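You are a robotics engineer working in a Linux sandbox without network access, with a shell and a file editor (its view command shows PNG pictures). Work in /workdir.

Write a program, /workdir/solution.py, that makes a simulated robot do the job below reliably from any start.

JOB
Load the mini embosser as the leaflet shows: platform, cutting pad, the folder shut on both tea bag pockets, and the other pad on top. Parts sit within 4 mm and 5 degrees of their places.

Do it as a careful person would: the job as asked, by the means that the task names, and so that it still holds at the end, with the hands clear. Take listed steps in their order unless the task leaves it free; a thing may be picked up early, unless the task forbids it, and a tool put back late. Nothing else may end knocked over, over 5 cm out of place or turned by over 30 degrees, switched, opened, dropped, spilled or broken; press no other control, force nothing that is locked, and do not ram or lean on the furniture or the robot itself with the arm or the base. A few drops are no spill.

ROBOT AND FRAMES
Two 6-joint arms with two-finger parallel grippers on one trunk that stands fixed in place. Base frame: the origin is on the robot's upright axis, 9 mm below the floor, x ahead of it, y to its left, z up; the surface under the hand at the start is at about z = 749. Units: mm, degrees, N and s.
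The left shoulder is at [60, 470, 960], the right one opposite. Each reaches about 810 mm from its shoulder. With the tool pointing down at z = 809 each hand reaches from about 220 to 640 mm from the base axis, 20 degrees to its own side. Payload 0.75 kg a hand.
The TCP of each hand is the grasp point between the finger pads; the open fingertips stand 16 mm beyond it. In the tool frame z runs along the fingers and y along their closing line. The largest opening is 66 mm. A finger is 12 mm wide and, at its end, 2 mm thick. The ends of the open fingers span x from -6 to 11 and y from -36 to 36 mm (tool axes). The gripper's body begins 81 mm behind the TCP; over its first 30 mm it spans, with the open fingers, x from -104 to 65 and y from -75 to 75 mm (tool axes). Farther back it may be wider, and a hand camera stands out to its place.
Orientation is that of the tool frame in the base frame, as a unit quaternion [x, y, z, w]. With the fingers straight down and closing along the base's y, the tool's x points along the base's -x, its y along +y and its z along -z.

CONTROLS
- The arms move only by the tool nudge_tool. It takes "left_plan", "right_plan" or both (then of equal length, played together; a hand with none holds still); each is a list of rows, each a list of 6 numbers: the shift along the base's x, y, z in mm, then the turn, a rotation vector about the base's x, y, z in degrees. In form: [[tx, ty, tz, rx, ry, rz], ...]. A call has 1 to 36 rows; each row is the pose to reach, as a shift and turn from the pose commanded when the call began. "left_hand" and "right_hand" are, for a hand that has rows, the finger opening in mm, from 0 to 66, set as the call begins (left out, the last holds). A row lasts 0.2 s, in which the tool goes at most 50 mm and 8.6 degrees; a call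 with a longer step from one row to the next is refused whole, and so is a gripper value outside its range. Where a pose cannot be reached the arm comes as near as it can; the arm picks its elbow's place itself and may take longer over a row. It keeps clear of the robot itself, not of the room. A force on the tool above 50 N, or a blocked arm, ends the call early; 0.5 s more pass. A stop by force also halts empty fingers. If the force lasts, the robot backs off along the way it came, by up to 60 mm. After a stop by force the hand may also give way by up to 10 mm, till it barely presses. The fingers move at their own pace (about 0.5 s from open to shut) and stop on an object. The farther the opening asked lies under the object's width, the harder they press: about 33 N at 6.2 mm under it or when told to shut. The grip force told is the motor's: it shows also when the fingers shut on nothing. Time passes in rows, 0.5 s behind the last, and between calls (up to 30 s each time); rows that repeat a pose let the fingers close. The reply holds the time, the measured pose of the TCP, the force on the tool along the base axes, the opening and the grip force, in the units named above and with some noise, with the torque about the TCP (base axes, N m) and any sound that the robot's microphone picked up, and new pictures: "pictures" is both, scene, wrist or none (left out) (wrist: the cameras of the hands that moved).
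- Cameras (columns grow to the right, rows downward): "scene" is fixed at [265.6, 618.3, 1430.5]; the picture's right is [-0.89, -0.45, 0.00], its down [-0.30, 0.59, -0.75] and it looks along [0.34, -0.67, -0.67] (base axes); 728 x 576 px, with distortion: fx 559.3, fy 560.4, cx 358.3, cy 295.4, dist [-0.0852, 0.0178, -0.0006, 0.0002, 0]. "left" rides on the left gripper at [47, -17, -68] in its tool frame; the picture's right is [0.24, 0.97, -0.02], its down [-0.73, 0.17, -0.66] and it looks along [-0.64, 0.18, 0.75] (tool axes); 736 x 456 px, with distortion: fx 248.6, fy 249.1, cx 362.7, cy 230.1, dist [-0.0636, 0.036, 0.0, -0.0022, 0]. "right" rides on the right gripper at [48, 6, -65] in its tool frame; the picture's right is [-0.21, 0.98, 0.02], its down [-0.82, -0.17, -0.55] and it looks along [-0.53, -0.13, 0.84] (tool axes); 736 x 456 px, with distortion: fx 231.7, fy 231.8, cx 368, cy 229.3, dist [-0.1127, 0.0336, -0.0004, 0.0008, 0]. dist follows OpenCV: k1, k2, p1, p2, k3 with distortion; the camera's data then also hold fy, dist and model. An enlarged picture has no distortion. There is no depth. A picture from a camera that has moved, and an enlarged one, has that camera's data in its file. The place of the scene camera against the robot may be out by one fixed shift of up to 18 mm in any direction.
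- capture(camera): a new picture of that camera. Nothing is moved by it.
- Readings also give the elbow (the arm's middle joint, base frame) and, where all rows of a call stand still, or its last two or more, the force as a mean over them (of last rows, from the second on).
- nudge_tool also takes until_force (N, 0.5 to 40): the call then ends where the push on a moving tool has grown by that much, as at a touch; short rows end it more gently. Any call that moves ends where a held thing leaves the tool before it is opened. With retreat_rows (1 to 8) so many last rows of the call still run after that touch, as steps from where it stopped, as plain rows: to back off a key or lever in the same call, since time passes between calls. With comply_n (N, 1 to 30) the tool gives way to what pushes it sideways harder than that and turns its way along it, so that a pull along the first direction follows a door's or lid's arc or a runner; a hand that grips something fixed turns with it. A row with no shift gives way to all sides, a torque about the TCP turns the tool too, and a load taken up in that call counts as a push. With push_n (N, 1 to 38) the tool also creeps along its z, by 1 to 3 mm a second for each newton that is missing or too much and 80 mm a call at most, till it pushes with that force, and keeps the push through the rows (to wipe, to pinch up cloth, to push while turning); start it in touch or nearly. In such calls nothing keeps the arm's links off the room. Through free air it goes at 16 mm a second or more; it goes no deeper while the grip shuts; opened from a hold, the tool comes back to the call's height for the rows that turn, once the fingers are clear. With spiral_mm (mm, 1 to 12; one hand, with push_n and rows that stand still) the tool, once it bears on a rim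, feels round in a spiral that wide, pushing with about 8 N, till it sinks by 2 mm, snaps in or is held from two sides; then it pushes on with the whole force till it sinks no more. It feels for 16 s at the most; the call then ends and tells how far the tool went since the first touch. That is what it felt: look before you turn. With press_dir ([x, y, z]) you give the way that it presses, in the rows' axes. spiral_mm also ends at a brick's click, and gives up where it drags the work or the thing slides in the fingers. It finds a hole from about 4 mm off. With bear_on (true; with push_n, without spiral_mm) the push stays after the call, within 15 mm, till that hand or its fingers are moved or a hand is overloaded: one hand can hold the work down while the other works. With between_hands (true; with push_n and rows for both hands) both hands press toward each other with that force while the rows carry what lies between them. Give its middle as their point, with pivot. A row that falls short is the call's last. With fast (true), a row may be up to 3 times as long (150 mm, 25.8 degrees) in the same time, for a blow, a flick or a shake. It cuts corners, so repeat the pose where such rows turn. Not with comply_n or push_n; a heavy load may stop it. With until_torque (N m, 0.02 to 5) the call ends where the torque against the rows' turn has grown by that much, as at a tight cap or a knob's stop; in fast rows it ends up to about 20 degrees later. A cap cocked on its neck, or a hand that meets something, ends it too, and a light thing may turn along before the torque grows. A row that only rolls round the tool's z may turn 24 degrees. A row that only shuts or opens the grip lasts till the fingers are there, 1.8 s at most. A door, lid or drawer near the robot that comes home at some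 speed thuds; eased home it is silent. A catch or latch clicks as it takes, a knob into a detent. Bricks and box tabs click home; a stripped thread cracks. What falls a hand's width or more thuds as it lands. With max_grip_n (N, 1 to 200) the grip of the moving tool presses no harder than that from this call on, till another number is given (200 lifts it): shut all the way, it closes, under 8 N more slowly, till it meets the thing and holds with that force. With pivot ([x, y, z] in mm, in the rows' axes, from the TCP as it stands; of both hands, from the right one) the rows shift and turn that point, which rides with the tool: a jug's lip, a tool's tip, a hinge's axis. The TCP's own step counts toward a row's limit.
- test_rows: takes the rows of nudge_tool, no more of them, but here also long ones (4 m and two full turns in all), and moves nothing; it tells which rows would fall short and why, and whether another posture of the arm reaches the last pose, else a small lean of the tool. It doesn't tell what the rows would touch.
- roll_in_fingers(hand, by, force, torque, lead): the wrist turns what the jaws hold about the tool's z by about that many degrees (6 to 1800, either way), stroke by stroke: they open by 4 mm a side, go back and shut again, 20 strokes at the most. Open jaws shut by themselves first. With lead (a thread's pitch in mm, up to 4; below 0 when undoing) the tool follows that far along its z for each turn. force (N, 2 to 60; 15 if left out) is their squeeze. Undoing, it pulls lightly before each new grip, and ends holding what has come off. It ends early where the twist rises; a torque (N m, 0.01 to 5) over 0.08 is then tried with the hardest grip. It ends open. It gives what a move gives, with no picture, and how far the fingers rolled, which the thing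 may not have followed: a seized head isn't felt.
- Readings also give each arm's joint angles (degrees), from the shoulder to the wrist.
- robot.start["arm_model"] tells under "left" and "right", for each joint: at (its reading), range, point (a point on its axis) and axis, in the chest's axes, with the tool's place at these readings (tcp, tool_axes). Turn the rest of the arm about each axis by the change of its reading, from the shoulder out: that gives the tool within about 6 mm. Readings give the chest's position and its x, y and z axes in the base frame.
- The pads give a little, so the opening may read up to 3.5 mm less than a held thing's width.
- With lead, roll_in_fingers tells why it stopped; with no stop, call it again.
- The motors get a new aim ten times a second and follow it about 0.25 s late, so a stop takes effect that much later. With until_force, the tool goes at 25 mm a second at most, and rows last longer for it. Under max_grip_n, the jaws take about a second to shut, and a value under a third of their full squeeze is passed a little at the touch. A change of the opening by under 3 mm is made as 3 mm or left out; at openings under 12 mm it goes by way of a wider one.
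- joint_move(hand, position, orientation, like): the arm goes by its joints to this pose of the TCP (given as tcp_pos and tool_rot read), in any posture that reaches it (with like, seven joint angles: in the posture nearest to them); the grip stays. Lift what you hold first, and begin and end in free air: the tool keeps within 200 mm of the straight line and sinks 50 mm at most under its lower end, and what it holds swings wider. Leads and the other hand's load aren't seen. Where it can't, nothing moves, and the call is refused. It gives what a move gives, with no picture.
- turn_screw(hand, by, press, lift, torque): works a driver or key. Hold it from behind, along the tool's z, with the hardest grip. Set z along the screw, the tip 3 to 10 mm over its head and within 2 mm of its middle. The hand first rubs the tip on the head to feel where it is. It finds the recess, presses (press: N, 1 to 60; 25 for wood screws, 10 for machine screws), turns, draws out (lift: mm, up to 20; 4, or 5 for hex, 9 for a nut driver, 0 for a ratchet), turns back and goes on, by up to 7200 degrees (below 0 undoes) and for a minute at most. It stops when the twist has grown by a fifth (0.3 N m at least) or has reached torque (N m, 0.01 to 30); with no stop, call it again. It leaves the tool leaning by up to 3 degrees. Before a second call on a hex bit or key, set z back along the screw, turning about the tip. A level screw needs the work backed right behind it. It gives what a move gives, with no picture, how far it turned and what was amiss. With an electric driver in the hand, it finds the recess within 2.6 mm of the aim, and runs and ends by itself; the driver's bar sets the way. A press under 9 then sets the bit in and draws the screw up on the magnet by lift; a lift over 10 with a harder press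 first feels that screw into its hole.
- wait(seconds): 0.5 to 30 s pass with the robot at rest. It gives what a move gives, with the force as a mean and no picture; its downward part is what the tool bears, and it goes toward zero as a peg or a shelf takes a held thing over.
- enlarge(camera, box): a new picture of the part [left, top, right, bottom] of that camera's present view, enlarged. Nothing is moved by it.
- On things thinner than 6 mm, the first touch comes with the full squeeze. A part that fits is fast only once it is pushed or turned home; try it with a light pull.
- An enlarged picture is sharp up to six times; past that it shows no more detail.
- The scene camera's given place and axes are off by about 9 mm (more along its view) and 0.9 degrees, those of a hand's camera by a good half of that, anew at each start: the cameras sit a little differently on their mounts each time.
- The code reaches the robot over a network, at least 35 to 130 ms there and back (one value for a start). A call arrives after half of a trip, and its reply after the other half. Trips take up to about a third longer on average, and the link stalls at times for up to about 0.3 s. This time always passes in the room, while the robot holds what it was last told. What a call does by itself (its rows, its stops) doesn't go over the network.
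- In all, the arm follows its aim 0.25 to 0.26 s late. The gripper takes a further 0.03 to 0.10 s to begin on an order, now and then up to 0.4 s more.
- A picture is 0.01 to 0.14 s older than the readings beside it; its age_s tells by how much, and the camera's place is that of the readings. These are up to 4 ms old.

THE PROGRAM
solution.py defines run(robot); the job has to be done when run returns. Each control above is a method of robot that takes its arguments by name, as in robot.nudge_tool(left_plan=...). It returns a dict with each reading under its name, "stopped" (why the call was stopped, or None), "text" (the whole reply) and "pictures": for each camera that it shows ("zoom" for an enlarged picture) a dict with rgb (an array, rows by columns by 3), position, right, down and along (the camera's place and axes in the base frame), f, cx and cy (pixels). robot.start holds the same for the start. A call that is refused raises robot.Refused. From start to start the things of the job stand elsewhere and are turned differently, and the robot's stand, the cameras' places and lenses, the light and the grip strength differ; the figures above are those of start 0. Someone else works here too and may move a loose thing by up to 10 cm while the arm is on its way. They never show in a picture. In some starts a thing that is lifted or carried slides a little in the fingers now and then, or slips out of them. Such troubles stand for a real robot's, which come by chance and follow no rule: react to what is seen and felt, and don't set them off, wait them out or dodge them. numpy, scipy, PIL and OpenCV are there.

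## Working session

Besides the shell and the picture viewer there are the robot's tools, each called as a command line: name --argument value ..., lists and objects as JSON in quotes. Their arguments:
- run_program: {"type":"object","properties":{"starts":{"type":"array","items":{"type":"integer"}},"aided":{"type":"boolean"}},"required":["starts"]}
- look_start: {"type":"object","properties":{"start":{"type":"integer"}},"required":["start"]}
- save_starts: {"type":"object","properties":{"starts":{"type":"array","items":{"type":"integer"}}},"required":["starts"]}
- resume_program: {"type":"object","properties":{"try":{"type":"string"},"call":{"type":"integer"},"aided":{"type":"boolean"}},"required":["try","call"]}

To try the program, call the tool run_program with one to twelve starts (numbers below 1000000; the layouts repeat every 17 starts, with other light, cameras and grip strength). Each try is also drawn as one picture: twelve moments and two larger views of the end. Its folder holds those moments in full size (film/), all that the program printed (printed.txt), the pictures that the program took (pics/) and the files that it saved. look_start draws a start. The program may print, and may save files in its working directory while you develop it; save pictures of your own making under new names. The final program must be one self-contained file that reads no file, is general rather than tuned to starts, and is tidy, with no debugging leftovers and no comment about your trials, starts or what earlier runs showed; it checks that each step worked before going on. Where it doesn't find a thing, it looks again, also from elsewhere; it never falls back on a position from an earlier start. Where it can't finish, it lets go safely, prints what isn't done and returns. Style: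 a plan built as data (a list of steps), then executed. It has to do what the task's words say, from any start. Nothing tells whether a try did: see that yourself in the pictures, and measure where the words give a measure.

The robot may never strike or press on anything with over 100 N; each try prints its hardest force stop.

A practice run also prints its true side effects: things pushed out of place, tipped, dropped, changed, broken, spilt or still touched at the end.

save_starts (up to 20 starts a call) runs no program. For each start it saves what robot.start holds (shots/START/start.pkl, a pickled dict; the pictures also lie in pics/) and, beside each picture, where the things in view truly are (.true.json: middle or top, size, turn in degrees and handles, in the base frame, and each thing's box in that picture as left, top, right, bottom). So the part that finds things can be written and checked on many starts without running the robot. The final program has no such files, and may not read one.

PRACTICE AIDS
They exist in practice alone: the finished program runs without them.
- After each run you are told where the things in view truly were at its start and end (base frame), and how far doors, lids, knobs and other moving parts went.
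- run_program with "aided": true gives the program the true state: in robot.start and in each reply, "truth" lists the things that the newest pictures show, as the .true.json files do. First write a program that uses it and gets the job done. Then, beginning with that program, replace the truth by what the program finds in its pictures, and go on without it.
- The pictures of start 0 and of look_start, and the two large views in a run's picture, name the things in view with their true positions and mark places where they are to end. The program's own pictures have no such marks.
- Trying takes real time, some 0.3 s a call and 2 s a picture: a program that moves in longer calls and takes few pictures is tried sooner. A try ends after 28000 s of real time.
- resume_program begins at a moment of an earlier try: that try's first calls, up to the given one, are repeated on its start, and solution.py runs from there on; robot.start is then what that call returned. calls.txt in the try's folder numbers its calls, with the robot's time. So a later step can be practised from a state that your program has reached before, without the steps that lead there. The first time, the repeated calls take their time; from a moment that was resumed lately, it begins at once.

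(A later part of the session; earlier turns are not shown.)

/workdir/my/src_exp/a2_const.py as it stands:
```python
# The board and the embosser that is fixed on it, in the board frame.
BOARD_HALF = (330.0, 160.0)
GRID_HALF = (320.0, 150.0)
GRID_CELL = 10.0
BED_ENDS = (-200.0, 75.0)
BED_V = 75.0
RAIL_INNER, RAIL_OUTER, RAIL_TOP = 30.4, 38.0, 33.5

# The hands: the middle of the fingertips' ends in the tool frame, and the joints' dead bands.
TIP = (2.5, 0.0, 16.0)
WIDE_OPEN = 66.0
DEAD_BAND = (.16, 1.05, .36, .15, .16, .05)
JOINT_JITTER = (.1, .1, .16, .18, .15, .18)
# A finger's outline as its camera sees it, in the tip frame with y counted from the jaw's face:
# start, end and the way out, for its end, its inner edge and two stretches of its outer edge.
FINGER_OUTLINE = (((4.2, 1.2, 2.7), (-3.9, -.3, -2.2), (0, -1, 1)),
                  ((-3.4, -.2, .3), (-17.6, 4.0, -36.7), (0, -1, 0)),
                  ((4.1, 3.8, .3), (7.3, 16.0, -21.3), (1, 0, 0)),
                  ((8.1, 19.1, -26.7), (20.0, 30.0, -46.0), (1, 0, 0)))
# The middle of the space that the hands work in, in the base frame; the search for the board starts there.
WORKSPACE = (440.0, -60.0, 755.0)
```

```bash
cd /workdir && cat src/i_bench.py src/a2_const.py
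```

```text
# ---------------------------------------------------------------- looking round the board

FROM_ABOVE = (0, 12, 24, 36)        # by how much a look may come from the robot's side, the best first


class Bench:
    """Both arms, what is in their way, and where the loose parts were last seen."""

    # Where each hand looks from at first, as (u, v, z, yaw, lean, roll), the postures well apart.
    ROUNDS = {"left": ((-235, -100, 130, 180, 30, 0), (-260, -60, 100, 140, 15, 0), (-235, -100, 110, 90, 10, 0),
                       (-235, -110, 100, 10, 0, 0), (-235, -100, 90, 190, 30, 15), (-235, -115, 70, 180, 35, 0)),
              "right": ((220, -50, 130, 0, 30, 0), (240, 100, 120, 0, 30, 15), (180, 20, 110, 90, 0, 0),
                        (50, 50, 130, -10, 45, 15), (-60, -100, 100, 0, 40, 10), (40, -100, 80, 0, 35, 0),
                        (220, -60, 70, 0, 42, 0))}

    def __init__(self, robot):
        self.left, self.right = Arm(robot, "left"), Arm(robot, "right")
        self.loose = defaultdict(list)      # for each kind, the poses of those that still lie about
        self.laid = defaultdict(list)       # and of those on the stack
        self.stands = []        # where parts lay raised on sticks, with their kinds
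        self.bed = np.eye(4)    # the embosser's frame: the board's, shifted along with the embosser
        self.looks = defaultdict(list)      # at the stack, one before each step with that kind
        self.mishaps = defaultdict(int)     # with each kind; they call for more views
        self.flap_up = False
        self.holder = None      # while a part is held: the arm, where it may let go, and its least opening

    def note_laid(self, kind, frame):
        self.laid[kind].append(frame)
        del self.loose[kind][:1]

    def note_shift(self, shift):
        """The folder has moved, with the pockets in it."""
        for kind in (FOLDER, POCKET):
            self.laid[kind] = [shift @ frame for frame in self.laid[kind]]

    def floor_under(self, kind, frame, tip):
        """How low the fingers may go beside a part."""
        fingers = carry(tip, [(0, side * WIDE_OPEN / 2, 0) for side in (-1, -.6, .6, 1)]) * (1, 1, 0)
        if inside(fingers, EMBOSSER[0], 8).any():
            return max(frame[2, 3] - kind.thickness + .3, RAIL_TOP + 1)
        return -.5

    def let_go(self, kind):
        """After a mishap: puts back what a hand may still hold, opens the hands and draws them back."""
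        self.mishaps[kind] += 1
        if self.holder is not None:
            (arm, put_back, least), self.holder = self.holder, None
            self.loose[kind].insert(0, arm.tip)
            if arm.opening > least:
                with suppress(Trouble):
                    arm.swing(shifted(put_back, z=15), arm.tip[2, 3] + 10)
                    arm.move(put_back, step=8)
        for arm in (self.right, self.left):
            with suppress(Trouble):
                arm.jaws(min(arm.opening + 12, WIDE_OPEN))
                arm.draw_back(*((0, 0, 15) - 25 * arm.tip[:3, 2]))
        self.park(self.left)

    def obstacles(self):
        top = max((frame[2, 3] for frames in self.laid.values() for frame in frames), default=0)
        boxes = [*EMBOSSER, LEAFLET, ((-400, -400, -50), (500, 400, 8)),
                 ((STACK_U - 73, BED_V - 29, 0), (STACK_U + 73, BED_V + 29, top))]
        if self.flap_up:
            boxes.append(((STACK_U - 68, BED_V + 25, 0), (STACK_U + 68, BED_V + 34, top + 59)))
        return boxes

    def highest(self, start, end, radius):
        """The top of the highest thing on the board within that radius of a straight way."""
        way = np.linspace(start[:2, 3], end[:2, 3], 20)
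        return max(high[2] for low, high in self.obstacles()
                   if (low, high) != LEAFLET and norm(way - way.clip(low[:2], high[:2])).min() < radius)

    def fits(self, arm, tip):
        """Whether the arm can take a pose with its hand touching nothing. The robot itself goes by its readings."""
        joints = None if any(inside(carry(tip, HAND), box, 5).any() for box in self.obstacles()) else arm.posture(tip)
        return joints is not None and not any(inside(carry(hand, HAND), STAND, margin).any() for hand, margin in (
            (inv(arm.model.base) @ tip, 0), (arm.chain.forward(joints) @ pose(TIP), arm.berth)))

    @staticmethod
    def grazes_embosser(tip, opening):
        back = np.add(FINGER_BACK, (0, opening / 2, 0))
        fingers = carry(tip, np.vstack([back, back * (1, -1, 1)])).clip((-np.inf, -np.inf, 1))
        return any(inside(fingers, box).any() for box in EMBOSSER)

    def follow_board(self, view):
        """Makes up for the loose board having been shifted, as a view of it shows."""
        found = find_camera(view, view.frame, (15, 3))
        shift = np.eye(4) if found is None else levelled(found[0] @ inv(view.frame), 0)
        if norm(shift[:2, 3]) > .9 or abs(yaw_of(shift)) > .4:
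            view.frame = shift @ view.frame
            for arm in (self.left, self.right):
                arm.model.shift_board(shift)

    def travel(self, arm, goal, **options):
        """Takes an empty hand to a pose, high over whatever stands on its way."""
        here = arm.tip
        if norm(between(here, goal)[:2]) < 40 and norm(between(here, goal)[3:]) < 25 and not self.near_embosser(goal):
            return arm.move(goal, **options)
        floor = 125 if self.near_embosser(here) or self.near_embosser(goal) else 65
        if here[2, 3] < floor - 15:
            arm.draw_back(0, -10, floor - 10 - here[2, 3])
        return arm.swing(goal, floor, **options)

    @staticmethod
    def near_embosser(frame):
        return frame[1, 3] > -10 and -260 < frame[0, 3] < 135

    def look_at(self, arm, point, farther=0.0, rolls=FROM_ABOVE):
        """A view of a point between the open fingers, from above or by one of these angles toward the robot."""
        yaw, side = (0, 1) if arm is self.right else (180, -1)
        askew = max(0, side * np.degrees(unit(arm.model.mount[:3, 3])[1]))
        for roll, lean in product(rolls, (42, 30, 15, 0)):
            axes = tip_pose((0, 0, 0), yaw, lean, side * (roll + askew))[:3, :3]
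            upward = unit(axes @ arm.model.mount[:3, 3])
            height = max(55, .48 * arm.focal - 95) + farther
            if self.near_embosser(pose(point)):
                height = max(height, (122 - point[2]) / upward[2])
            goal = pose(point + upward * height, axes)
            if self.fits(arm, goal):
                return self.travel(arm, goal, grip=WIDE_OPEN, look=True)
        raise Trouble(f"the {arm.side} hand cannot look at {np.round(point)}")

    def inspect(self, rolls=FROM_ABOVE):
        """A view of the stack in the embosser's frame; it also tells where board and embosser stand now."""
        view = self.look_at(self.right, (STACK_U, BED_V, 50.0), rolls=rolls)
        self.follow_board(view)
        if rolls == FROM_ABOVE:
            seen = see_bed(view, self.bed)
            if seen is None:
                seen = see_bed(self.look_at(self.right, np.array(COVER_LIP), 30), self.bed)
            if seen is None:
                raise Trouble("the embosser is not to be seen")
            self.bed = seen
        view.frame = inv(self.bed) @ view.frame
        return view

    def go_round(self, arm):
        """Views of one hand's side of the board; the first round also calibrates the arm."""
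        stops = [tip_pose(stop[:3], *stop[3:]) for stop in self.ROUNDS[arm.side]]
        toward_middle = -np.sign(stops[0][0, 3])
        for along, across in ((60, 60), (120, 40), (40, 0), (-20, 90), (60, 130), (140, 110)):
            first = shifted(stops[0], toward_middle * along, across, 25)
            if not arm.model.sightings and arm.posture(first) is not None:
                arm.swing(first, 150, grip=WIDE_OPEN, look=True)
        if not arm.model.sightings:
            raise Trouble(f"the {arm.side} hand's camera does not find the board")
        views = [arm.swing(stop, 125, grip=WIDE_OPEN, look=True) for stop in stops if arm.posture(stop) is not None]
        arm.model.add_fingers(views)
        return views

    def survey(self):
        """Looks over the whole board and notes where the loose parts lie."""
        self.park(self.right)
        views = self.go_round(self.left)
        self.park(self.left)
        self.loose[FOLDER] = self.lying(views, FOLDER, (-170, -20), (200, 180))
        views = self.go_round(self.right)
        for kind in (PLATFORM, PAD, POCKET):
            self.loose[kind] = self.lying(views, kind, (110, 0), (280, 200))
        self.stands += [(kind, frame) for kind, frames in self.loose.items() for frame in frames
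                        if frame[2, 3] > kind.thickness + 5]

    def park(self, arm):
        if arm.model.sightings:
            self.travel(arm, tip_pose((-340, -70, 180), 160, 10) if arm is self.left else tip_pose((170, -70, 170), 0, 25))

    def lying(self, views, kind, middle, half, levels=()):
        """The parts of a kind that show in a region, but for those already laid."""
        frames = search(views, kind, middle, half, sorted({kind.thickness, max(kind.thickness, 12), *levels}))
        return [frame for frame in frames if all(norm(between(frame, other)[:2]) > 20 for other in self.laid[kind])]

    def find(self, arm, kind):
        """Goes and looks for a loose part, first where one was last seen; gives its pose and the views."""
        for again in (False, True):
            if again:
                self.survey()
            while self.loose[kind]:
                last, views = self.loose[kind][0], []
                point = np.r_[last[:2, 3], min(last[2, 3], 25)]
                levels = (30, 45) if self.near_embosser(last) else ()
                for aside, farther, half in ((0, 0, 110), (45, 20, 150), (-20, 70, 190)):
                    views.append(self.look_at(arm, point + (aside, 0, 0), farther))
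                    frames = self.lying(views, kind, point[:2], (half, half), levels)
                    if frames and len(views) > self.mishaps[kind] % 3:
                        self.loose[kind][0] = min(frames, key=lambda frame: norm(frame[:2, 3] - point[:2]))
                        return self.loose[kind][0], views
                self.loose[kind].pop(0)
        raise Missing(f"no {kind.name} is to be seen")

# The board and the plan of the embosser on it, in the board frame.
BOARD_HALF = (330.0, 160.0)
GRID_HALF = (320.0, 150.0)
GRID_CELL = 10.0
BED_ENDS = (-200.0, 75.0)
BED_V = 75.0
STACK_U = 15.0
RAIL_INNER, RAIL_OUTER, RAIL_TOP = 30.4, 38.0, 33.5
COVER_LIP = (-62.7, BED_V, 62.0)
# The embosser's bed, housing and crank as boxes, each by its lowest and its highest corner.
EMBOSSER = (((-200, 37, 0), (75, 113, 33.5)), ((-115, 25, 0), (-55, 125, 98)), ((-130, -25, 50), (-72, 25, 80)))
STICK_CORNER = (-284.0, -146.0)     # the near left corner of the sticks that bear the folder
LEAFLET = ((-330, 215, 0), (290, 400, 260))
STAND = ((-300, -600, 0), (173, 600, 840))      # the robot's own, in the base frame

# The hands: the middle of the fingertips' ends in the tool frame, and the joints' dead bands.
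TIP = (2.5, 0.0, 16.0)
HEEL = (-5.6, 0.0, .15)     # in the tip frame: the fingers' lowest corner while the hand leans
WIDE_OPEN = 66.0
DEAD_BAND = (.16, 1.05, .36, .15, .16, .05)
JOINT_JITTER = (.1, .1, .16, .18, .15, .18)
# What stands out farthest from the hand, in the tip frame: a bracket, the camera, the jaws' rail.
HAND = [(x, side * y, z) for side in (-1, 1)
        for x, y, z in ((-104, 25, -116), (-60, 25, -97), (65, 35, -70), *product((-25, 25), (75,), (-97, -113)))]
# How a finger widens from its end, with y counted from the jaw's face.
FINGER_BACK = ((0, 4, 0), (-8, 16, -21), (7, 16, -21), (-15, 30, -46), (20, 30, -46))
# A finger's outline as its camera sees it, in the tip frame with y counted from the jaw's face:
# start, end and the way out, for its end, its inner edge and two stretches of its outer edge.
FINGER_OUTLINE = (((4.2, 1.2, 2.7), (-3.9, -.3, -2.2), (0, -1, 1)),
                  ((-3.4, -.2, .3), (-17.6, 4.0, -36.7), (0, -1, 0)),
                  ((4.1, 3.8, .3), (7.3, 16.0, -21.3), (1, 0, 0)),
                  ((8.1, 19.1, -26.7), (20.0, 30.0, -46.0), (1, 0, 0)))
# The middle of the space that the hands work in, in the base frame; the search for the board starts there.
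WORKSPACE = (440.0, -60.0, 755.0)
```

```bash
cd /workdir && cat src/g_arm.py; cat devrun.py devlog.py; cat lq.sh; cat fin.py
```

```text
# ---------------------------------------------------------------- moving an arm

class Trouble(Exception):
    """A step did not go as planned."""


class Missing(Trouble):
    """A part is nowhere on the board."""


def first_of(ways):
    for way in ways:
        return way
    raise Trouble("it is out of the arm's reach")


def cut_short(reply):
    """Why a move ended early, if it did."""
    return reply["stopped"] or ("out of reach" if "out of reach" in reply["text"] else None)


def tip_pose(place, yaw=0.0, lean=0.0, roll=0.0):
    """Fingers down and closing along v, camera toward -u; lean takes the wrist toward +u, roll toward -v."""
    return pose(place, rot((0, 0, yaw)) @ rot((roll, 0, 0)) @ np.diag([-1.0, 1, -1]) @ rot((0, lean, 0)))


def line_of(start, end, step, turn):
    """Poses from one to the other, the first left out."""
    way = between(start, end)
    count = int(max(1, np.ceil(norm(way[:3]) / step), np.ceil(norm(way[3:]) / turn)))
    return [moved(start, way * (i + 1) / count) for i in range(count)]


class Arm:
    """One arm, steered by the true pose of its fingertips in the board frame."""

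    def __init__(self, robot, side):
        self.robot, self.side = robot, side
        self.chain = Chain(robot.start, side)
        self.read(robot.start)
        view = View(robot.start["pictures"][side])
        self.focal = view.focal[0]
        self.sight = unit(view.rays(np.mgrid[:view.rows:2, :view.cols:2][::-1].reshape(2, -1).T + .5)).astype(np.float32)
        self.sight = self.sight.reshape((view.rows + 1) // 2, -1, 3)
        self.model = Calibration(self.chain, flat(*WORKSPACE, -90), inv(self.tool @ pose(TIP)) @ view.told)
        self.command = self.joints + self.chain.sag(self.joints)
        self.heading = np.zeros(6)
        self.berth = 3.0        # that the hand gives the robot's stand
        # For each joint: its steady lag, its dead band and its passing jitter, with their covariance.
        self.servo = np.c_[np.zeros(6), DEAD_BAND, np.zeros(6)]
        self.servo_doubt = np.array([np.diag([.4, .03 + .12 * band, jitter]) ** 2
                                     for band, jitter in zip(DEAD_BAND, JOINT_JITTER)])

    def read(self, reply):
        side = self.side
        self.tool = pose(reply[side + "_tcp_pos"], Rotation.from_quat(reply[side + "_tool_rot"]).as_matrix())
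        self.joints = self.chain.solve(self.tool, np.array(reply[side + "_joint angles"], float)[self.chain.real])[0]
        self.opening = float(reply[side + "_opening"])
        self.squeeze = float(reply[side + "_grip_force"])

    @property
    def tip(self):
        return self.model.tip(self.joints)

    def posture(self, goal):
        """The joints for a pose, with elbow up and wrist unflipped; None if it is out of easy reach."""
        tool = inv(self.model.base) @ goal
        shoulder = self.chain.points[1]
        hand = norm(self.chain.tool[:3, 3] - self.chain.points[4]) + TIP[2]
        reach = tool[:3, 3] - tool[:3, 2] * hand - shoulder
        if norm(reach) > 602:
            return None
        swing = np.degrees(np.arctan2(reach[1], reach[0]))
        seed = np.array([swing * self.chain.axes[0, 2], 35, 80, 0, 66, 0])
        first = self.model.tip(seed)
        first_axes = rot(np.degrees(np.cross(first[:3, 2], goal[:3, 2]))) @ first[:3, :3]
        spin = self.chain.links(seed)[2][5] @ self.chain.forward(seed)[:3, 2]
        seed[5] = spin * yaw_of(first_axes.T @ goal[:3, :3])
        joints, miss = seed, 0.0
        for via in line_of(self.model.tip(seed), goal, 100, 20):
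            joints, miss = self.model.joints_for(via, joints)
        joints[5] = wrap(joints[5])
        return joints if miss < .1 and self.easy(joints, 1.5) else None

    def room(self, margin):
        """The joints' least and greatest angles, with neither elbow nor wrist stretched straight."""
        low, high = (self.chain.limits + (margin, -margin)).T
        low[[2, 4]] = 20 + 5 * margin, 6 + 5 * margin
        return low, high

    def easy(self, joints, margin):
        return bool(inside(joints, self.room(margin)))

    def route(self, joints, goals, step=25.0, turn=6.0, margin=0.0):
        """The joints along straight lines through the poses, or None if the arm cannot follow them."""
        path, here = [], self.model.tip(joints)
        for goal in goals:
            for via in line_of(here, goal, step, turn):
                last, (joints, miss) = joints, self.model.joints_for(via, joints)
                if miss > 1 or not self.easy(joints, margin) or np.abs(joints - last).max() > 40:
                    return None
                path.append(joints)
            here = goal
        return path

    def can_pass(self, first, *others):
        joints = self.posture(first)
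        return joints is not None and self.route(joints, others, margin=1.2) is not None

    def move(self, *goals, step=25.0, turn=6.0, grip=None, look=False):
        """Goes through the poses along straight lines; gives a picture from the end if asked to look."""
        path = self.route(self.joints, goals, step, turn)
        if path is None:
            raise Trouble(f"the {self.side} arm cannot reach {np.round(goals[-1][:3, 3])}")
        return self.follow(path, grip, look)

    def press(self, goal):
        """A slow move in touch with something, which tells nothing about the joints' own lag."""
        servo = self.servo.copy()
        self.move(goal, step=2.5, turn=2)
        self.servo = servo

    def draw_back(self, *way):
        """Shifts the hand out of a tight spot; where it cannot go straight, it turns a little."""
        goal, path = shifted(self.tip, *way), [self.joints]
        for via in line_of(self.tip, goal, 15, 6):
            path.append(np.clip(self.model.joints_to(via[:3, 3], path[-1]), *self.room(.3)))
        self.follow(self.route(self.joints, [goal], 15) or path[1:], None, False)

    def swing(self, goal, floor=0.0, grip=None, look=False):
        """Goes to a pose by the joints, so that the wrist unwinds; the tips keep above `floor` on the way."""
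        end = self.posture(goal)
        if end is None:
            raise Trouble(f"the {self.side} arm cannot reach {np.round(goal[:3, 3])}")
        start, origin = self.joints, self.tip[:3, 3]
        count = int(max(2, np.abs(end - start).max() / 6, norm(goal[:3, 3] - origin) / 25)) + 1
        path = []
        for share in np.linspace(0, 1, count + 1)[1:]:
            joints = start + (end - start) * share
            place = origin + (goal[:3, 3] - origin) * share
            place[2] = max(place[2], min(floor, goal[2, 3] + 40 * count * (1 - share)))
            straight = self.model.joints_to(place, joints)
            path.append(straight if self.easy(straight, 0) else joints)
        return self.follow(path, grip, look)

    def follow(self, path, grip, look):
        """Plays joint angles, leading each joint by its dead band."""
        if np.abs(path[-1] - ([self.joints] + path)[-2]).max() > 1:
            before = ([self.joints] + path)[-2]
            path = path[:-1] + [before + (path[-1] - before) * share for share in (.55, .85, 1)]
        commands, heading, last = [], self.heading, self.joints
        for count, joints in enumerate(path):
            turned = np.where(np.abs(joints - last) > .04, np.sign(joints - last), heading)
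            lead = self.servo[:, 0] + self.servo[:, 1] * turned + self.servo[:, 2] * .75 * .9 ** count
            if np.abs(turned - heading)[1] > .5:
                commands.append(last + self.chain.sag(last) + lead - .15 * self.servo[:, 1] * turned)
            commands.append(joints + self.chain.sag(joints) + lead)
            heading, last = turned, np.where(np.abs(joints - last) > .04, joints, last)
        start = self.joints
        reply = self.send(commands, grip, look)
        self.learn(heading, start, len(path))
        return self.picture(reply) if look else None

    def send(self, commands, grip, look):
        side, reply, options = self.side, None, {}
        poses, here = [], self.chain.forward(self.command)
        for command in commands:
            poses += line_of(here, self.chain.forward(command), 45, 7)
            here = poses[-1]
        poses.append(here)
        if grip is not None:
            options[side + "_hand"] = float(np.clip(grip, 0, WIDE_OPEN))
        origin = self.chain.forward(self.command)
        while poses:
            rows = []
            while poses and len(rows) < 36 and (not rows or norm(np.array(rows[-1][3:])) < 100):
                here = poses.pop(0)
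                rows.append(between(origin, here).tolist())
            if look and not poses:
                options["pictures"] = "wrist"
            reply = self.call(rows, **options)
            origin = here
            if cut_short(reply):
                raise Trouble(f"the {side} arm did not get there: {cut_short(reply)}")
        self.command = commands[-1]
        return reply

    def learn(self, heading, start, rows):
        """Updates each joint's lag and dead band from where it came to rest."""
        lag = self.command - self.joints - self.chain.sag(self.joints)
        travel = self.joints - start
        fade = .75 * .9 ** (rows - 1)
        for j in range(6):
            decay = np.diag([1, 1, fade])
            state = decay @ self.servo[j]
            drift = min(.03 + .012 * np.abs(travel).max(), .3)
            doubt = decay @ self.servo_doubt[j] @ decay + np.diag(
                [drift ** 2, (.25 * drift * DEAD_BAND[j]) ** 2, JOINT_JITTER[j] ** 2 * (1 - fade ** 2)])
            slack = (lag[j] - state[0] - state[2]) / state[1]
            self.heading[j] = heading[j] if abs(travel[j]) > .05 or rows > 3 else np.clip(slack, -1, 1)
            if abs(self.heading[j]) == 1:
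                row = np.array([1, self.heading[j], 1])
                gain = doubt @ row / (row @ doubt @ row + .04 ** 2)
                state = state + gain * (lag[j] - row @ state)
                doubt = doubt - np.outer(gain, row @ doubt)
            state[1] = np.clip(state[1], .5 * DEAD_BAND[j], 1.6 * DEAD_BAND[j])
            self.servo[j], self.servo_doubt[j] = state, doubt

    def settle(self, goal, within=(1.0, .6, .7), tries=7, spare=0.0):
        """Corrects the pose till it is within these distances (along, across the jaws, up) of the goal.

        It may stay higher by `spare`, so that it does not bear on what it touches.
        """
        across = unit(goal[:3, 1] * (1, 1, 0))
        axes = np.array([np.cross(across, (0, 0, 1)), across, (0, 0, 1)])
        for attempt in range(tries + 1):
            aim = shifted(goal, z=np.clip(self.tip[2, 3] - goal[2, 3], 0, spare))
            miss = between(self.tip, aim)
            off = max((np.abs(axes @ miss[:3]) / within).max(), abs(miss[5]) / within[1], norm(miss[3:]) / (2 * within[1]))
            if off < 1 + .08 * attempt or attempt == tries:
                return
            self.move(aim, step=8)

    def jaws(self, opening, **options):
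        """Sets the fingers and waits for them."""
        self.call([[0.0] * 6] * 2, **{self.side + "_hand": float(opening)}, **options)

    def call(self, rows, **options):
        """One call of nudge_tool. If it is cut short, the robot takes the pose that it has got to as its command."""
        try:
            reply = self.robot.nudge_tool(**{self.side + "_plan": rows}, **options)
        except self.robot.Refused as refusal:
            raise Trouble(f"a move of the {self.side} arm was refused: {refusal}") from refusal
        self.read(reply)
        if cut_short(reply):
            self.berth += 3 * (not reply["stopped"])
            self.command = self.joints + self.chain.sag(self.joints) + self.servo[:, 0]
            self.servo_doubt[:, 0, 0] += 1
            self.heading = np.zeros(6)
        return reply

    def look(self):
        return self.picture(self.robot.capture(camera=self.side))

    def picture(self, reply):
        """The hand camera's view with its pose in the board frame; each one also betters the calibration."""
        view = View(reply["pictures"][self.side])
        view.opening = self.opening
        view.clear = ~cv2.resize(self.finger_mask().astype(np.uint8), (view.cols, view.rows),
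                                 interpolation=cv2.INTER_NEAREST).astype(bool)
        found = find_camera(view, self.model.camera(self.joints)[0], self.model.doubt(self.joints))
        if found is not None:
            self.model.add(self.joints, *found)
        view.located, view.joints = found is not None, self.joints
        view.frame, view.tip = self.model.camera(self.joints)[0], self.tip
        return view

    def finger_mask(self):
        to_camera = inv(self.model.mount)
        margin = .012 if self.model.finger_sightings else .05
        mask = np.zeros(self.sight.shape[:2], bool)
        for side in (-1, 1):
            within = []
            for start, end, outward in FINGER_OUTLINE:
                start, end, out = carry(to_camera, (np.array([start, end, np.add(start, outward)])
                                                    + (0, self.opening / 2, 0)) * (1, side, 1))
                normal = unit(np.cross(start, end))
                within.append(self.sight @ (normal * np.sign(normal @ out)).astype(np.float32) < margin)
            mask |= within[0] & within[1] & (within[2] | within[3])
        return mask


# ---- development: log the steps against the truth (never part of the final program)
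import builtins
def print(*a, **k):
    if 'file' in k: return builtins.print(*a, **k)
    say('PRINT', *a)
DEV['T'] = {}
def true_now(name, near=None):
    st = DEV['start'].get('truth')
    if not st: return ''
    b = [t for t in st if 'board' in t['name']][0]; B = inv(flat(*b['centre'], b['yaw']))
    for c, n, r in DEV['replies'][::-1]:
        ts = [t for t in r.get('truth') or [] if name in t['name']]
        if ts:
            t = ts[0] if near is None else min(ts, key=lambda t: norm(carry(B, t['centre']) - near[:3, 3]))
            return f"TRUE{carry(B, t['centre']).round()} {wrap(t['yaw'] - b['yaw']) if 'yaw' in t else ''} t{t.get('tilt', '')} {t.get('now', '')}"
def tname(kind): return {'folder': 'embossing folder', 'shut folder': 'embossing folder'}.get(kind.name, kind.name)
def fs(f): return None if f is None else f"{f[:3, 3].round(1)} {yaw_of(f):.1f} t{tilt_of(f):.0f}"
def wrapf(name, after):
    f = globals()[name]
    def g(*a, **k):
        r = f(*a, **k); after(r, *a); return r
    g.__name__ = name; globals()[name] = g
wrapf('take', lambda r, bench, kind, lying, *a: say('took', kind.name, fs(lying), true_now(tname(kind), lying), 'open', bench.right.opening, bench.right.squeeze, 'held', r[0][:3, 3]))
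wrapf('in_hand', lambda r, arm, view, kind, held, seen: say(' hand', (r[:3, 3] - held[:3, 3]).round(1), 'droop 0', fs(view.tip @ inv(r)), true_now(tname(kind), view.tip)))
wrapf('scoop', lambda r, bench, folder, *a: say('scooped', fs(folder), '->', fs(bench.left.tip @ inv(r)), true_now('embossing folder')))
wrapf('check_pinch', lambda r, arm: say(' pinch', arm.side, arm.opening, fs(arm.tip @ inv(pose(HINGE) @ FLAP_PINCH) @ pose((0, 56.3, -1))) if arm.side == 'right' else '', true_now('flap')))
wrapf('measure_pinch', lambda r, bench: say('measured', between(FLAP_PINCH, r).round(1), fs(bench.right.tip @ inv(r) @ pose((0, 28.5, -1))), true_now('flap')))
wrapf('drag', lambda r, bench, arm, a, b: say('slid', *([] if arm is bench.right else [fs(a), np.round(b), true_now('embossing folder')])))
wrapf('misfit', lambda r, bench: say('misfit', between(POCKETS_PLACE, r[0] @ POCKETS_PLACE)[[0, 1, 5]].round(1), *np.round(r[1:], 2)) if bench.laid[SHUT_FOLDER] else 0)
wrapf('push_round', lambda r, *a: say('pushed'))
for _n in ('see_part', 'see_layer', 'see_open_folder', 'see_shut_folder', 'see_contents'):
    wrapf(_n, lambda r, bench, step, b, a: say('CHECK', step.kind.name, fs(r), true_now(tname(step.kind), step.place), true_now('flap') if bench.flap_up else '', true_now('embossing folder') if step is PLAN[-1] else ''))
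PLAN = [s._replace(**{k: globals()[getattr(s, k).__name__] for k in ('act', 'check', 'mend')}) if isinstance(s, Step) else s for s in PLAN]
def save_bench(name, bench):
    checkpoint(name, bench.left, bench.right)
    pickle.dump({k: v for k, v in dict(loose={a.name: b for a, b in bench.loose.items()}, laid={a.name: b for a, b in bench.laid.items()}, stands=[(a.name, b) for a, b in bench.stands], flap_up=bench.flap_up).items()}, open(name + '.bench', 'wb'))
wrapf('work_at', lambda r, bench, step: save_bench(f'step{sum(map(len, bench.laid.values()))}', bench))
def load_bench(robot, name):
    bench = Bench.__new__(Bench); K = {k.name: k for k in (PLATFORM, PAD, FOLDER, FLAP, POCKET, SHUT_FOLDER)}
    bench.left, bench.right = restore(robot, name + '.ckpt'); d = pickle.load(open(name + '.bench', 'rb'))
    bench.loose, bench.laid = (defaultdict(list, {K[a]: b for a, b in d[w].items()}) for w in ('loose', 'laid'))
    bench.stands = [(K[a], b) for a, b in d['stands']]; bench.flap_up = d['flap_up']; bench.holder = None; bench.bed = np.eye(4); bench.looks = defaultdict(list); bench.mishaps = defaultdict(int)
    return bench
RESUME = None
def resumed(robot):
    bench = load_bench(robot, RESUME)
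    for step in PLAN[2 + int(RESUME[-1]):]: step.carry_out(bench)
STOP = 8
_run = run
def run(robot):
    DEV['start'] = robot.start
    del PLAN[2 + STOP:]
    dev_run(resumed if RESUME else _run, robot)


# ---- development logging (never part of the final program)
import pickle, traceback, time
np.set_printoptions(precision=2, suppress=True, linewidth=200)
DEV = {"views": [], "calls": 0, "log": open("dev.txt", "w"), "replies": []}
def say(*a):
    print(f"[{DEV['calls']}]", *a, file=DEV["log"], flush=True)
class Logged:
    def __init__(self, robot):
        self._r = robot; self.start = robot.start; self.Refused = robot.Refused
    def __getattr__(self, name):
        f = getattr(self._r, name)
        def call(**k):
            DEV["calls"] += 1
            r = f(**k)
            DEV["last"] = r
            DEV["replies"].append((DEV["calls"], name, {a: b for a, b in r.items() if a not in ("pictures",)}))
            t = r.get("text", "")
            if r.get("stopped") or "sound" in t or "hear" in t: say("!!", r.get("stopped"), [l for l in t.splitlines() if "sound" in l or "hear" in l])
            return r
        return call
_picture = Arm.picture
def _logged_picture(self, reply):
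    v = _picture(self, reply)
    p = reply["pictures"][self.side]
    v.call = DEV["calls"]
    DEV["views"].append(dict(call=DEV["calls"], side=self.side, pic={a: b for a, b in p.items() if a != "rgb"}, frame=v.frame, tip=v.tip,
        joints=v.joints, opening=v.opening, located=v.located, clear=np.packbits(v.clear), truth=reply.get("truth"),
        jpg=cv2.imencode(".png", np.asarray(p["rgb"])[..., :3])[1]))
    return v
Arm.picture = _logged_picture
def dev_run(body, robot):
    t = time.process_time()
    try: body(Logged(robot))
    except Exception:
        say(traceback.format_exc()); print(traceback.format_exc()[-400:])
    finally:
        say("cpu", time.process_time() - t)
        pickle.dump(dict(views=DEV["views"], replies=DEV["replies"], start={a: b for a, b in robot.start.items() if a != "pictures"}), open("views.pkl", "wb"))

def checkpoint(name, *arms):
    out = []
    for a in arms:
        d = {k: v for k, v in vars(a).items() if k not in ("robot", "chain", "model")}
        out.append((d, vars(a.chain), {k: v for k, v in vars(a.model).items() if k != "chain"}))
    pickle.dump(out, open(name + ".ckpt", "wb")); say("checkpoint", name)
def restore(robot, path):
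    arms = []
    for d, c, m in pickle.load(open(path, "rb")):
        a = Arm.__new__(Arm); vars(a).update(d); a.robot = robot
        a.chain = Chain.__new__(Chain); vars(a.chain).update(c)
        a.model = Calibration.__new__(Calibration); vars(a.model).update(m); a.model.chain = a.chain
        arms.append(a)
    return arms
#!/bin/bash
# very compact log
./lg.sh $1 "${2:-.}" "pinch \|hand \[\|took\|scooped\|measured \[\|heard: thud\|CHECK [a-z]* None" | sed 's/CHECK //; s/ T\[[^]]* 7[6-9]\] t/ f/; s/stopped in row [0-9]* //; s/; the commanded.*//; s/ [45][0-9]\.[0-9]\]/]/; s/ [345][0-9]\]/]/g; s/PRINT [^:]*: /P /' | cut -c1-90 | tr '\n' '|' | sed 's/==/\n==/g'; echo
from dev import *
import re
# fin.py RUN : final true offsets (u v yaw) of all parts, from the last aided reply
from t_stack import states
for run in sorted(glob.glob(f'runs/{sys.argv[1]}_*')):
    s=states(run)
    for k in sys.argv[2] if len(sys.argv)>2 else '8':
        x=s.get(k,[]);x=[(t[0],t[1],t[2]-31.4*np.sign(t[2])*(t[1]=="pocket"),*t[3:]) for t in x];w=max([norm(np.array(t[2:4])) for t in x]+[0])
        print(run[9:],k,' '.join('%s(%.0f %.0f %.0f)'%(t[1][:3],*t[2:]) for t in x).replace('-0 ','0 ').replace('-0)','0)'),'worst %.1f'%w)
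```

```bash
cd /workdir && ls runs | tail -60 | tr '\n' ' '; echo; python3 fin.py 064 8; python3 fin.py 072 8; cat t_p1.py; cat t_stack.py
```

```text
059_start61 059_start62 059_start63 059_start64 060_start65 060_start66 060_start67 060_start68 060_start69 060_start70 060_start71 060_start72 060_start73 060_start74 060_start75 060_start78 061_start78 062_start78 063_start31 063_start32 063_start53 063_start59 063_start65 064_start76 064_start77 064_start79 064_start80 064_start81 064_start82 064_start83 064_start84 064_start85 064_start90 064_start95 064_start99 065_start76 066_start76 067_start76 068_start76 068_start80 069_start76 070_start76 071_start76 072_start100 072_start101 072_start102 072_start103 072_start104 072_start105 072_start106 072_start107 072_start108 072_start109 072_start110 072_start112 073_start102 074_start103 074_start107 075_start103 076_start103 
start76 8 pla(0 0 0) pad(1 -1 0) fol(2 -1 -1) poc(1 0 -5) poc(1 -1 -2) pad(-2 -1 0) worst 2.6
start77 8 pla(0 -1 0) pad(1 -1 -2) fol(1 0 0) poc(1 1 0) poc(1 1 1) pad(1 -1 0) worst 1.5
start79 8 pla(0 -1 -1) pad(0 0 0) fol(-1 -1 -1) poc(1 0 -3) poc(-1 -3 -1) pad(0 -1 0) worst 3.4
start80 8 pla(1 0 0) pad(1 0 0) fol(1 1 -1) poc(1 1 0) poc(3 2 -5) pad(0 0 0) worst 3.6
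start81 8 pla(2 0 0) pad(-1 0 0) fol(0 -1 0) poc(1 1 2) poc(0 -2 -3) pad(-1 0 0) worst 2.3
start82 8 pla(0 -1 0) pad(0 0 0) fol(-2 1 0) poc(-3 1 -1) poc(-4 2 0) pad(1 0 1) worst 4.1
start83 8 pla(0 0 0) pad(2 0 0) fol(-1 0 0) poc(-2 -2 3) poc(-2 0 0) pad(1 0 0) worst 2.8
start84 8 pla(0 -1 0) pad(0 -1 0) fol(0 0 -1) poc(1 2 -3) poc(-1 -1 0) pad(0 0 0) worst 2.2
start85 8 pla(0 -1 -1) pad(-1 -1 0) fol(-2 -2 0) poc(-3 -3 0) poc(-1 -2 0) pad(-1 -1 0) worst 4.0
start90 8 pla(1 1 0) pad(0 1 -1) fol(-2 2 -1) poc(1 4 -3) poc(-2 0 -3) pad(-2 2 0) worst 3.7
start95 8 pla(0 0 0) pad(-3 0 0) fol(-1 -2 0) poc(-1 -2 -4) poc(-2 -2 -1) pad(-2 -1 -3) worst 3.3
start99 8 pla(0 -1 0) pad(-1 -1 0) fol(-1 0 -2) poc(-1 0 0) poc(-1 1 -2) pad(-2 -1 0) worst 2.3
start100 8  worst 0.0
start101 8 pla(0 -1 0) pad(2 -1 0) fol(-2 1 0) poc(0 -2 -1) poc(-2 -1 3) pad(2 -1 0) worst 2.7
start102 8  worst 0.0
start103 8 pla(1 -1 0) pad(-2 -4 0) fol(-1 -2 1) poc(1 0 -3) poc(-2 -2 1) pad(1 -1 0) worst 4.6
start104 8 pla(-1 1 0) pad(-6 3 -1) fol(-3 0 -1) poc(0 0 -1) poc(-1 -1 1) pad(0 1 0) worst 6.5
start105 8  worst 0.0
start106 8 pla(1 0 1) pad(0 0 0) fol(-1 -3 0) poc(-2 0 2) poc(-2 1 -2) pad(0 0 0) worst 3.4
start107 8 pla(2 0 0) pad(0 0 0) fol(-1 -1 0) poc(-1 -1 1) poc(1 -1 0) pad(-1 1 0) worst 1.9
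start108 8  worst 0.0
start109 8  worst 0.0
start110 8 pla(-1 -1 0) pad(0 -1 0) fol(-1 0 2) poc(1 -2 -6) poc(-1 -1 2) pad(0 0 0) worst 1.9
start112 8  worst 0.0
from dev import *
import re
# stack state (true) at each CHECK after the lower pad
for p in sys.argv[1:]:
  for r_ in sorted(glob.glob(f'runs/{p}*/dev.txt')):
    run=r_[5:-8];txt=open(r_).read()
    if 'shut folder' not in txt: continue
    V,d=load_views(run);B=inv(board_of(d['start']['truth']));print('==',run)
    ev={}
    for m in re.finditer(r'\[(\d+)\] (CHECK \w+|slid|pushed|misfit.*)',txt): ev.setdefault(int(m.group(1)),[]).append(m.group(2))
    acts=''
    for c,n,r in d['replies']:
        if c in ev:
            if ev[c][0] in('slid','pushed'): acts=ev[c][0];continue
            ts=sorted([(carry(B,t['centre'])[2]+.001*carry(B,t['centre'])[0],'%s(%.0f %.0f %.0f)'%(t['name'].split()[-1][:2],*(carry(B,t['centre'])[:2]-(15,75)),wrap(t['yaw']-yaw_of(inv(B)),180))) for t in r['truth'] if t['name'] in KINDS and carry(B,t['centre'])[2]>30])
            if len(ts)>1: print(c,acts,' '.join(t[1] for t in ts).replace('-0 ','0 ').replace('-0)','0)'),re.sub(' +',' ',''.join(e[6:] for e in ev[c] if 'misfit' in e)))
            acts=''
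from dev import *
import re
# t_stack.py glob : true offsets (u v yaw) of the stacked parts against the embosser at each finished step
def states(run):
    d=pickle.load(open(run+'/views.pkl','rb'));T={}
    marks={int(m[0]):m[1] for m in re.findall(r'\[(\d+)\] checkpoint step(\d)',open(run+'/dev.txt').read())}
    out={};e=None;cur={}
    for c,n,r in d['replies']:
        tr=r.get('truth') or []
        for t in tr:
            if 'embosser' in t['name'] and 'yaw' in t: e=t
        if c in marks:
            E=inv(flat(*e['centre'],e['yaw']))
            out[marks[c]]=sorted([(carry(E,t['centre'])[2]+49,t['name'].split()[-1],*(carry(E,t['centre'])[:2]-(77.5,0)),wrap(t['yaw']-e['yaw'],180)) for t in tr if t['name'] in KINDS and carry(E,t['centre'])[2]>-20])
    return out
if __name__=='__main__':
  for run in sorted(glob.glob(f'runs/{sys.argv[1]}_*')):
    s=states(run)
    def g(k,n,i=0):
        x=[t for t in s.get(k,[]) if t[1]==n]
        return '%3.0f%3.0f%3.0f'%x[i][2:] if len(x)>i else '    -    '
    print(run[5:].ljust(12),'pad',' |'.join(g(k,'pad') for k in '2357'),' folder',' |'.join(g(k,'folder') for k in '3567'))
```

```bash
cd /workdir && cat src/k_folder.py; sed -n '/^def veiled_pockets/,/^def slid_by/p' src/h_parts.py; sed -n '/^class Kind/,/^def /p' src/h_parts.py
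```

```text
# ---------------------------------------------------------------- the folder

# The right hand's pose when it pinches the flap, seen from the hinge with y along the flap.
FLAP_PINCH = turned((-90, 0, 0)) @ tip_pose((30, 2, 36), 0, 47)
PINCH_Y = 11.0          # how far toward the hinge the left hand takes the base
PINCHED = .45          # the least opening that the jaws read with half of the folder between them
PINCH_SLIP = 5.0        # how far the base slides out of the fingers as they turn it into their line
# The hinge's way (y, z, x) as the folder is laid. The rail bends the hanging base back; then the base's free edge
# comes down on top of the pad, whose edge it would otherwise push along.
HINGE_WAY = ((-21, 25, 8), (-30, 48, 6), (-14, 56, 4), (8, 50, 3), (18, 46, 2), (26, 41, 1), (30, 33, 0), (29, 14, 0))


def check_pinch(arm):
    if not PINCHED < arm.opening < 3:
        raise Trouble(f"the {arm.side} hand does not hold the folder")


def steady_folder(bench):
    """Draws the folder well onto its sticks if it teeters on their ends, and leaves its left end standing out."""
    for _ in range(3):
        folder, _ = bench.find(bench.left, FOLDER)
        hinge = carry(folder, HINGE)[1] - STICK_CORNER[1]
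        overhang = STICK_CORNER[0] - min(carry(folder, (end * FOLDER.length / 2, PINCH_Y, 0))[0] for end in (-1, 1))
        if (hinge > 20 and overhang > 17) or tilt_of(folder) > 8 or folder[2, 3] < 8:
            break
        drag(bench, bench.left, folder, (min(overhang - 21, 0), max(35 - hinge, 0)))
    bench.park(bench.left)


def scoop(bench, folder, views):
    """Pinches the base's left end with the left hand and lifts it; gives the tip's pose in the folder's frame."""
    arm, opening = bench.left, 24
    end, yaw = (1, -30) if abs(yaw_of(folder)) > 90 else (-1, 160)

    def at(inward, up, lean=56):
        axes = (levelled(folder) @ tip_pose((0, 0, 0), yaw, lean) @ flat(0, 0, 0, 90))[:3, :3]
        point = carry(folder, (end * (FOLDER.length / 2 - inward), PINCH_Y, 0)) + (0, 0, up)
        return pose(point - axes[:, 1] * opening / 2, axes)

    views.append(bench.travel(arm, at(-10, 45), grip=opening, look=True))
    folder = seen_again(views, FOLDER, folder)
    arm.move(at(-10, 2))
    arm.settle(at(-10, 2), (3, 2, 2))
    arm.move(at(-10, -10), step=5)
    arm.settle(at(-10, -10), (3, 2, 1), tries=4)
    arm.move(at(9, -10), step=4)
    for squeeze in (4, 200):        # gently at first, as the jaws lever the folder against its sticks
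        arm.jaws(0, max_grip_n=squeeze)
    bench.holder = arm, at(15, 2, 65), PINCHED
    x, y, _ = carry(inv(levelled(folder)), arm.tip[:3, 3])
    arm.move(at(15, 35, 65), at(20, 75, 65), step=8)
    check_pinch(arm)
    return tip_pose((x + end * PINCH_SLIP, y, -1), yaw, 90) @ flat(0, 0, 0, 90)


def hand_over(bench, held):
    """Passes the folder from the left hand, which has its base, to the right, which takes its flap."""
    left, right = bench.left, bench.right
    if held[0, 3] < 0:
        offers = [pose((u, -115, 65)) @ turned((0, 7, 0), (65, 0, 0)) for u in (-90, -60, -120)]
    else:
        offers = [pose((u, -80, 90)) @ turned((0, 0, -90), (0, -80, 0)) for u in (-110, -80, -140)]
    pinch, back = pose(HINGE) @ FLAP_PINCH, pose((0, 0, -55))
    offers = [offer for offer in offers if all(arm.posture(offer @ tip @ way) is not None
                                               for arm, tip in ((left, held), (right, pinch)) for way in (np.eye(4), back))]
    if not offers:
        raise Trouble("the hands cannot meet")
    goal = offers[0] @ held
    left.swing(goal, goal[2, 3] + 15, look=True)
    left.settle(goal, (3, 3, 3))
    check_pinch(left)
    goal = left.tip @ inv(held) @ pinch
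    right.swing(goal @ back @ back, 130, grip=40)
    right.move(goal @ back, look=True)
    right.move(goal, step=15)
    right.settle(goal, (1.5, 1.5, 1.5))
    right.jaws(0)
    check_pinch(right)
    left.jaws(30)
    bench.holder = right, flap_hold(flat(-120, -70, 14), -20), PINCHED
    left.draw_back(*left.tip[:3, :3] @ back[:3, 3])


def flap_hold(folder, roll, y=HINGE[1], z=HINGE[2], x=0.0, pinch=FLAP_PINCH):
    """The right tip's pose on the upright flap, with the hinge at that point of the folder's frame."""
    return folder @ pose((x, y, z), rot((90 + roll, 0, 0))) @ pinch


def measure_pinch(bench):
    """Shows the folder to the left hand's camera; gives the right tip's pose on the flap."""
    left, right = bench.left, bench.right
    shows = (flap_hold(flat(u, v, 80), roll) for roll, v, u in product((-45, -35), (-100, -120, -140), (-60, -40)))
    shown = first_of(show for show in shows if right.can_pass(shifted(show, z=45), show))
    left.draw_back(-70, 0, 40)
    if norm(between(right.tip, shown)[3:]) > 45:
        right.draw_back(50, 0, 150 - right.tip[2, 3])
        right.swing(shifted(shown, z=45))
    right.move(shown, look=True)
    views = []
    for roll in (30, 12):
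        check_pinch(right)
        guess = right.tip @ inv(pose(HINGE) @ FLAP_PINCH)
        views.append(bench.look_at(left, guess[:3, 3], 30, (roll, roll - 10, roll - 20)))
        folder, score = fit_part(views, FOLDER, guess, (6, 6, 1, 3, 1, 5, 0), (22, 14, 8, 5, 3))
        if score > .65:
            guess = guess @ levelled(inv(guess) @ folder, 0)
            break
    left.draw_back(-100, 20, 30)
    bench.park(left)
    return inv(guess @ pose(HINGE)) @ right.tip


def lay_folder(bench, step):
    """Lays the folder's base on the stack and leaves the flap upright, where the hinge's friction holds it.

    At the end of its reach the hand has to let the flap go leaning, and then nudges it up by its top.
    """
    arm = bench.right
    roll = first_of(roll for roll in range(3, 20) if arm.posture(flap_hold(step.place, roll, 33, 25)) is not None)
    leaning = roll > 6
    place = shifted(step.place, v=-2.5 * leaning)
    bench.park(arm)
    hand_over(bench, scoop(bench, *bench.find(bench.left, FOLDER)))
    pinch = measure_pinch(bench)

    def at(*hinge):
        return flap_hold(place, roll, *hinge, pinch=pinch)

    arm.swing(at(-140, 50, 15))
    arm.move(at(-60, 25, 8))
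    check_pinch(arm)
    arm.move(*(at(*hinge) for hinge in HINGE_WAY[:3]), step=8)
    arm.settle(at(*HINGE_WAY[2]), (3, 3, 1.5), tries=2)
    arm.move(*(at(*hinge) for hinge in HINGE_WAY[3:]), step=6, look=True)
    arm.settle(at(HINGE[1], 12), (2, 1.2, 2), tries=3)
    arm.move(at(HINGE[1], 4), step=4)
    arm.settle(at(HINGE[1], 4), (1.5, 1, .7), tries=3, spare=2)
    check_pinch(arm)
    arm.jaws(16)
    bench.holder, bench.flap_up = None, True
    if leaning:
        arm.move(*(place @ tip_pose((5, HINGE[1] + y, z), 0, 47, roll + 14) for y, z in ((2 - roll, 54), (4, 58))), step=3, turn=3)
    arm.draw_back(37, -roll / 2, 34)


def shut_flap(bench, step):
    """Leads the flap down between the open fingers.

    The far finger pushes its top edge. The near finger's end backs it lower down, as the stiff hinge would
    otherwise drag the slippery folder along. At last the flap's edge glides down that finger.
    """
    arm, folder, gap = bench.right, bench.bed @ bench.laid[FOLDER][0], 16

    def arc(along, twist, most_roll, lean):
        backed = FLAP.width + 2.3 - (gap - FLAP.thickness * np.cos(np.radians(twist))) / np.sin(np.radians(twist))
        heels = [(83.5, 46, twist)]
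        heels += [(angle, radius, min(90 - angle + twist, most_roll))
                  for angle, radius in ((89, backed), (78, backed), (66, backed), (55, 38))]
        heels += [(40, 42, min(50, most_roll)), (22, 45, 42), (12, 50, 40), (7, 54, 40), (5.5, 59, 40), (6, 68, 40)]
        poses = [folder @ tip_pose(carry(flap_pose(np.eye(4), angle), (along, radius - 28.5, 0)), 0, lean, roll)
                 @ inv(shifted(pose(HEEL), v=-gap / 2)) for angle, radius, roll in heels]
        return [shifted(poses[0], z=35), *poses]

    arcs = (arc(along, twist, most_roll, lean)
            for most_roll, along, twist, lean in product((55, 45), (-16, -4, 8), (28, 34, 40), (40, 30, 48, 20)))
    above, astride, *down = first_of(arc for arc in arcs if arm.can_pass(*arc))
    bench.travel(arm, above, grip=44, look=True)
    arm.settle(above, (3, 2, 3))
    arm.move(astride, step=8)
    arm.settle(astride, (3, 1, 1.5), tries=2)
    for opening in (30, 22, gap):
        arm.jaws(opening)
    arm.move(*down[:-3], step=4, turn=4)
    arm.settle(down[-4], (4, 3, 1), tries=2)
    arm.move(*down[-3:], step=2.5)
    bench.flap_up = False
    arm.draw_back(10, -20, 40)

def veiled_pockets(view, place, pockets):
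    """How pockets that lay round a place have since been shifted together, and how green they still show."""
    half, cell = (100, 56), .5
    grid, (green, valid) = lattice(*half, cell), greenness(view, place, half, cell)
    low, high = np.percentile(green[beyond(FOLDER, grid) < 0], (20, 80))

    def weights(points):
        near = [carry(inv(pocket) @ place, points) for pocket in pockets]
        outside = np.min([beyond(POCKET, own) for own in near], 0)
        notched = np.any([(own[..., 0] > 8) & (beyond(POCKET, own) < 0) for own in near], 0)
        return against_rim(outside, cell, ~notched, outside < 4)

    step, score = best_match((green.clip(low, high) - low) * valid, grid, weights)
    return place @ step @ inv(place), score


def pattern(view, frame, half_x, half_y):
    """The fine pattern on a patch, at two points to the millimetre."""
    colours, valid = view.from_above(frame, half_x, half_y, .5, ())
    colours = np.log(colours + 12)
    return (cv2.GaussianBlur(colours, (0, 0), 2) - cv2.GaussianBlur(colours, (0, 0), 8)) * valid[..., None]


def slid_by(kind, before, was, after, guess):
class Kind(NamedTuple):
    """A flat part. Its pose is that of the middle of its top, with x along its length."""
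    name: str
    length: float
    width: float
    thickness: float
    corner: float       # how much of each edge is lost to its corners
    shade: tuple        # the range of its brightness, as the log of a multiple of the board's
    opacity: float = 1.0
    sense: int = 0      # 1 if it is always brighter than what lies round it
    green: bool = False
    bends: bool = False


PLATFORM = Kind("platform", 146, 58, 13.5, 3, (.15, 3))
PAD = Kind("cutting pad", 146, 58, 3, 7, (0, .5), .45, bends=True)
FOLDER = Kind("folder", 132, 57.4, 2, 2, (.45, 3), .9, sense=1)
SHUT_FOLDER = Kind("shut folder", 132, 57.4, 6, 2, (0, 3))
FLAP = Kind("flap", 132, 56, 2, 2, (0, 3), .4)
POCKET = Kind("pocket", 57.7, 43.8, 1, 2, (-1, 3), green=True, bends=True)
HINGE = (0.0, 27.8, 1.0)


def flap_pose(folder, angle):
```

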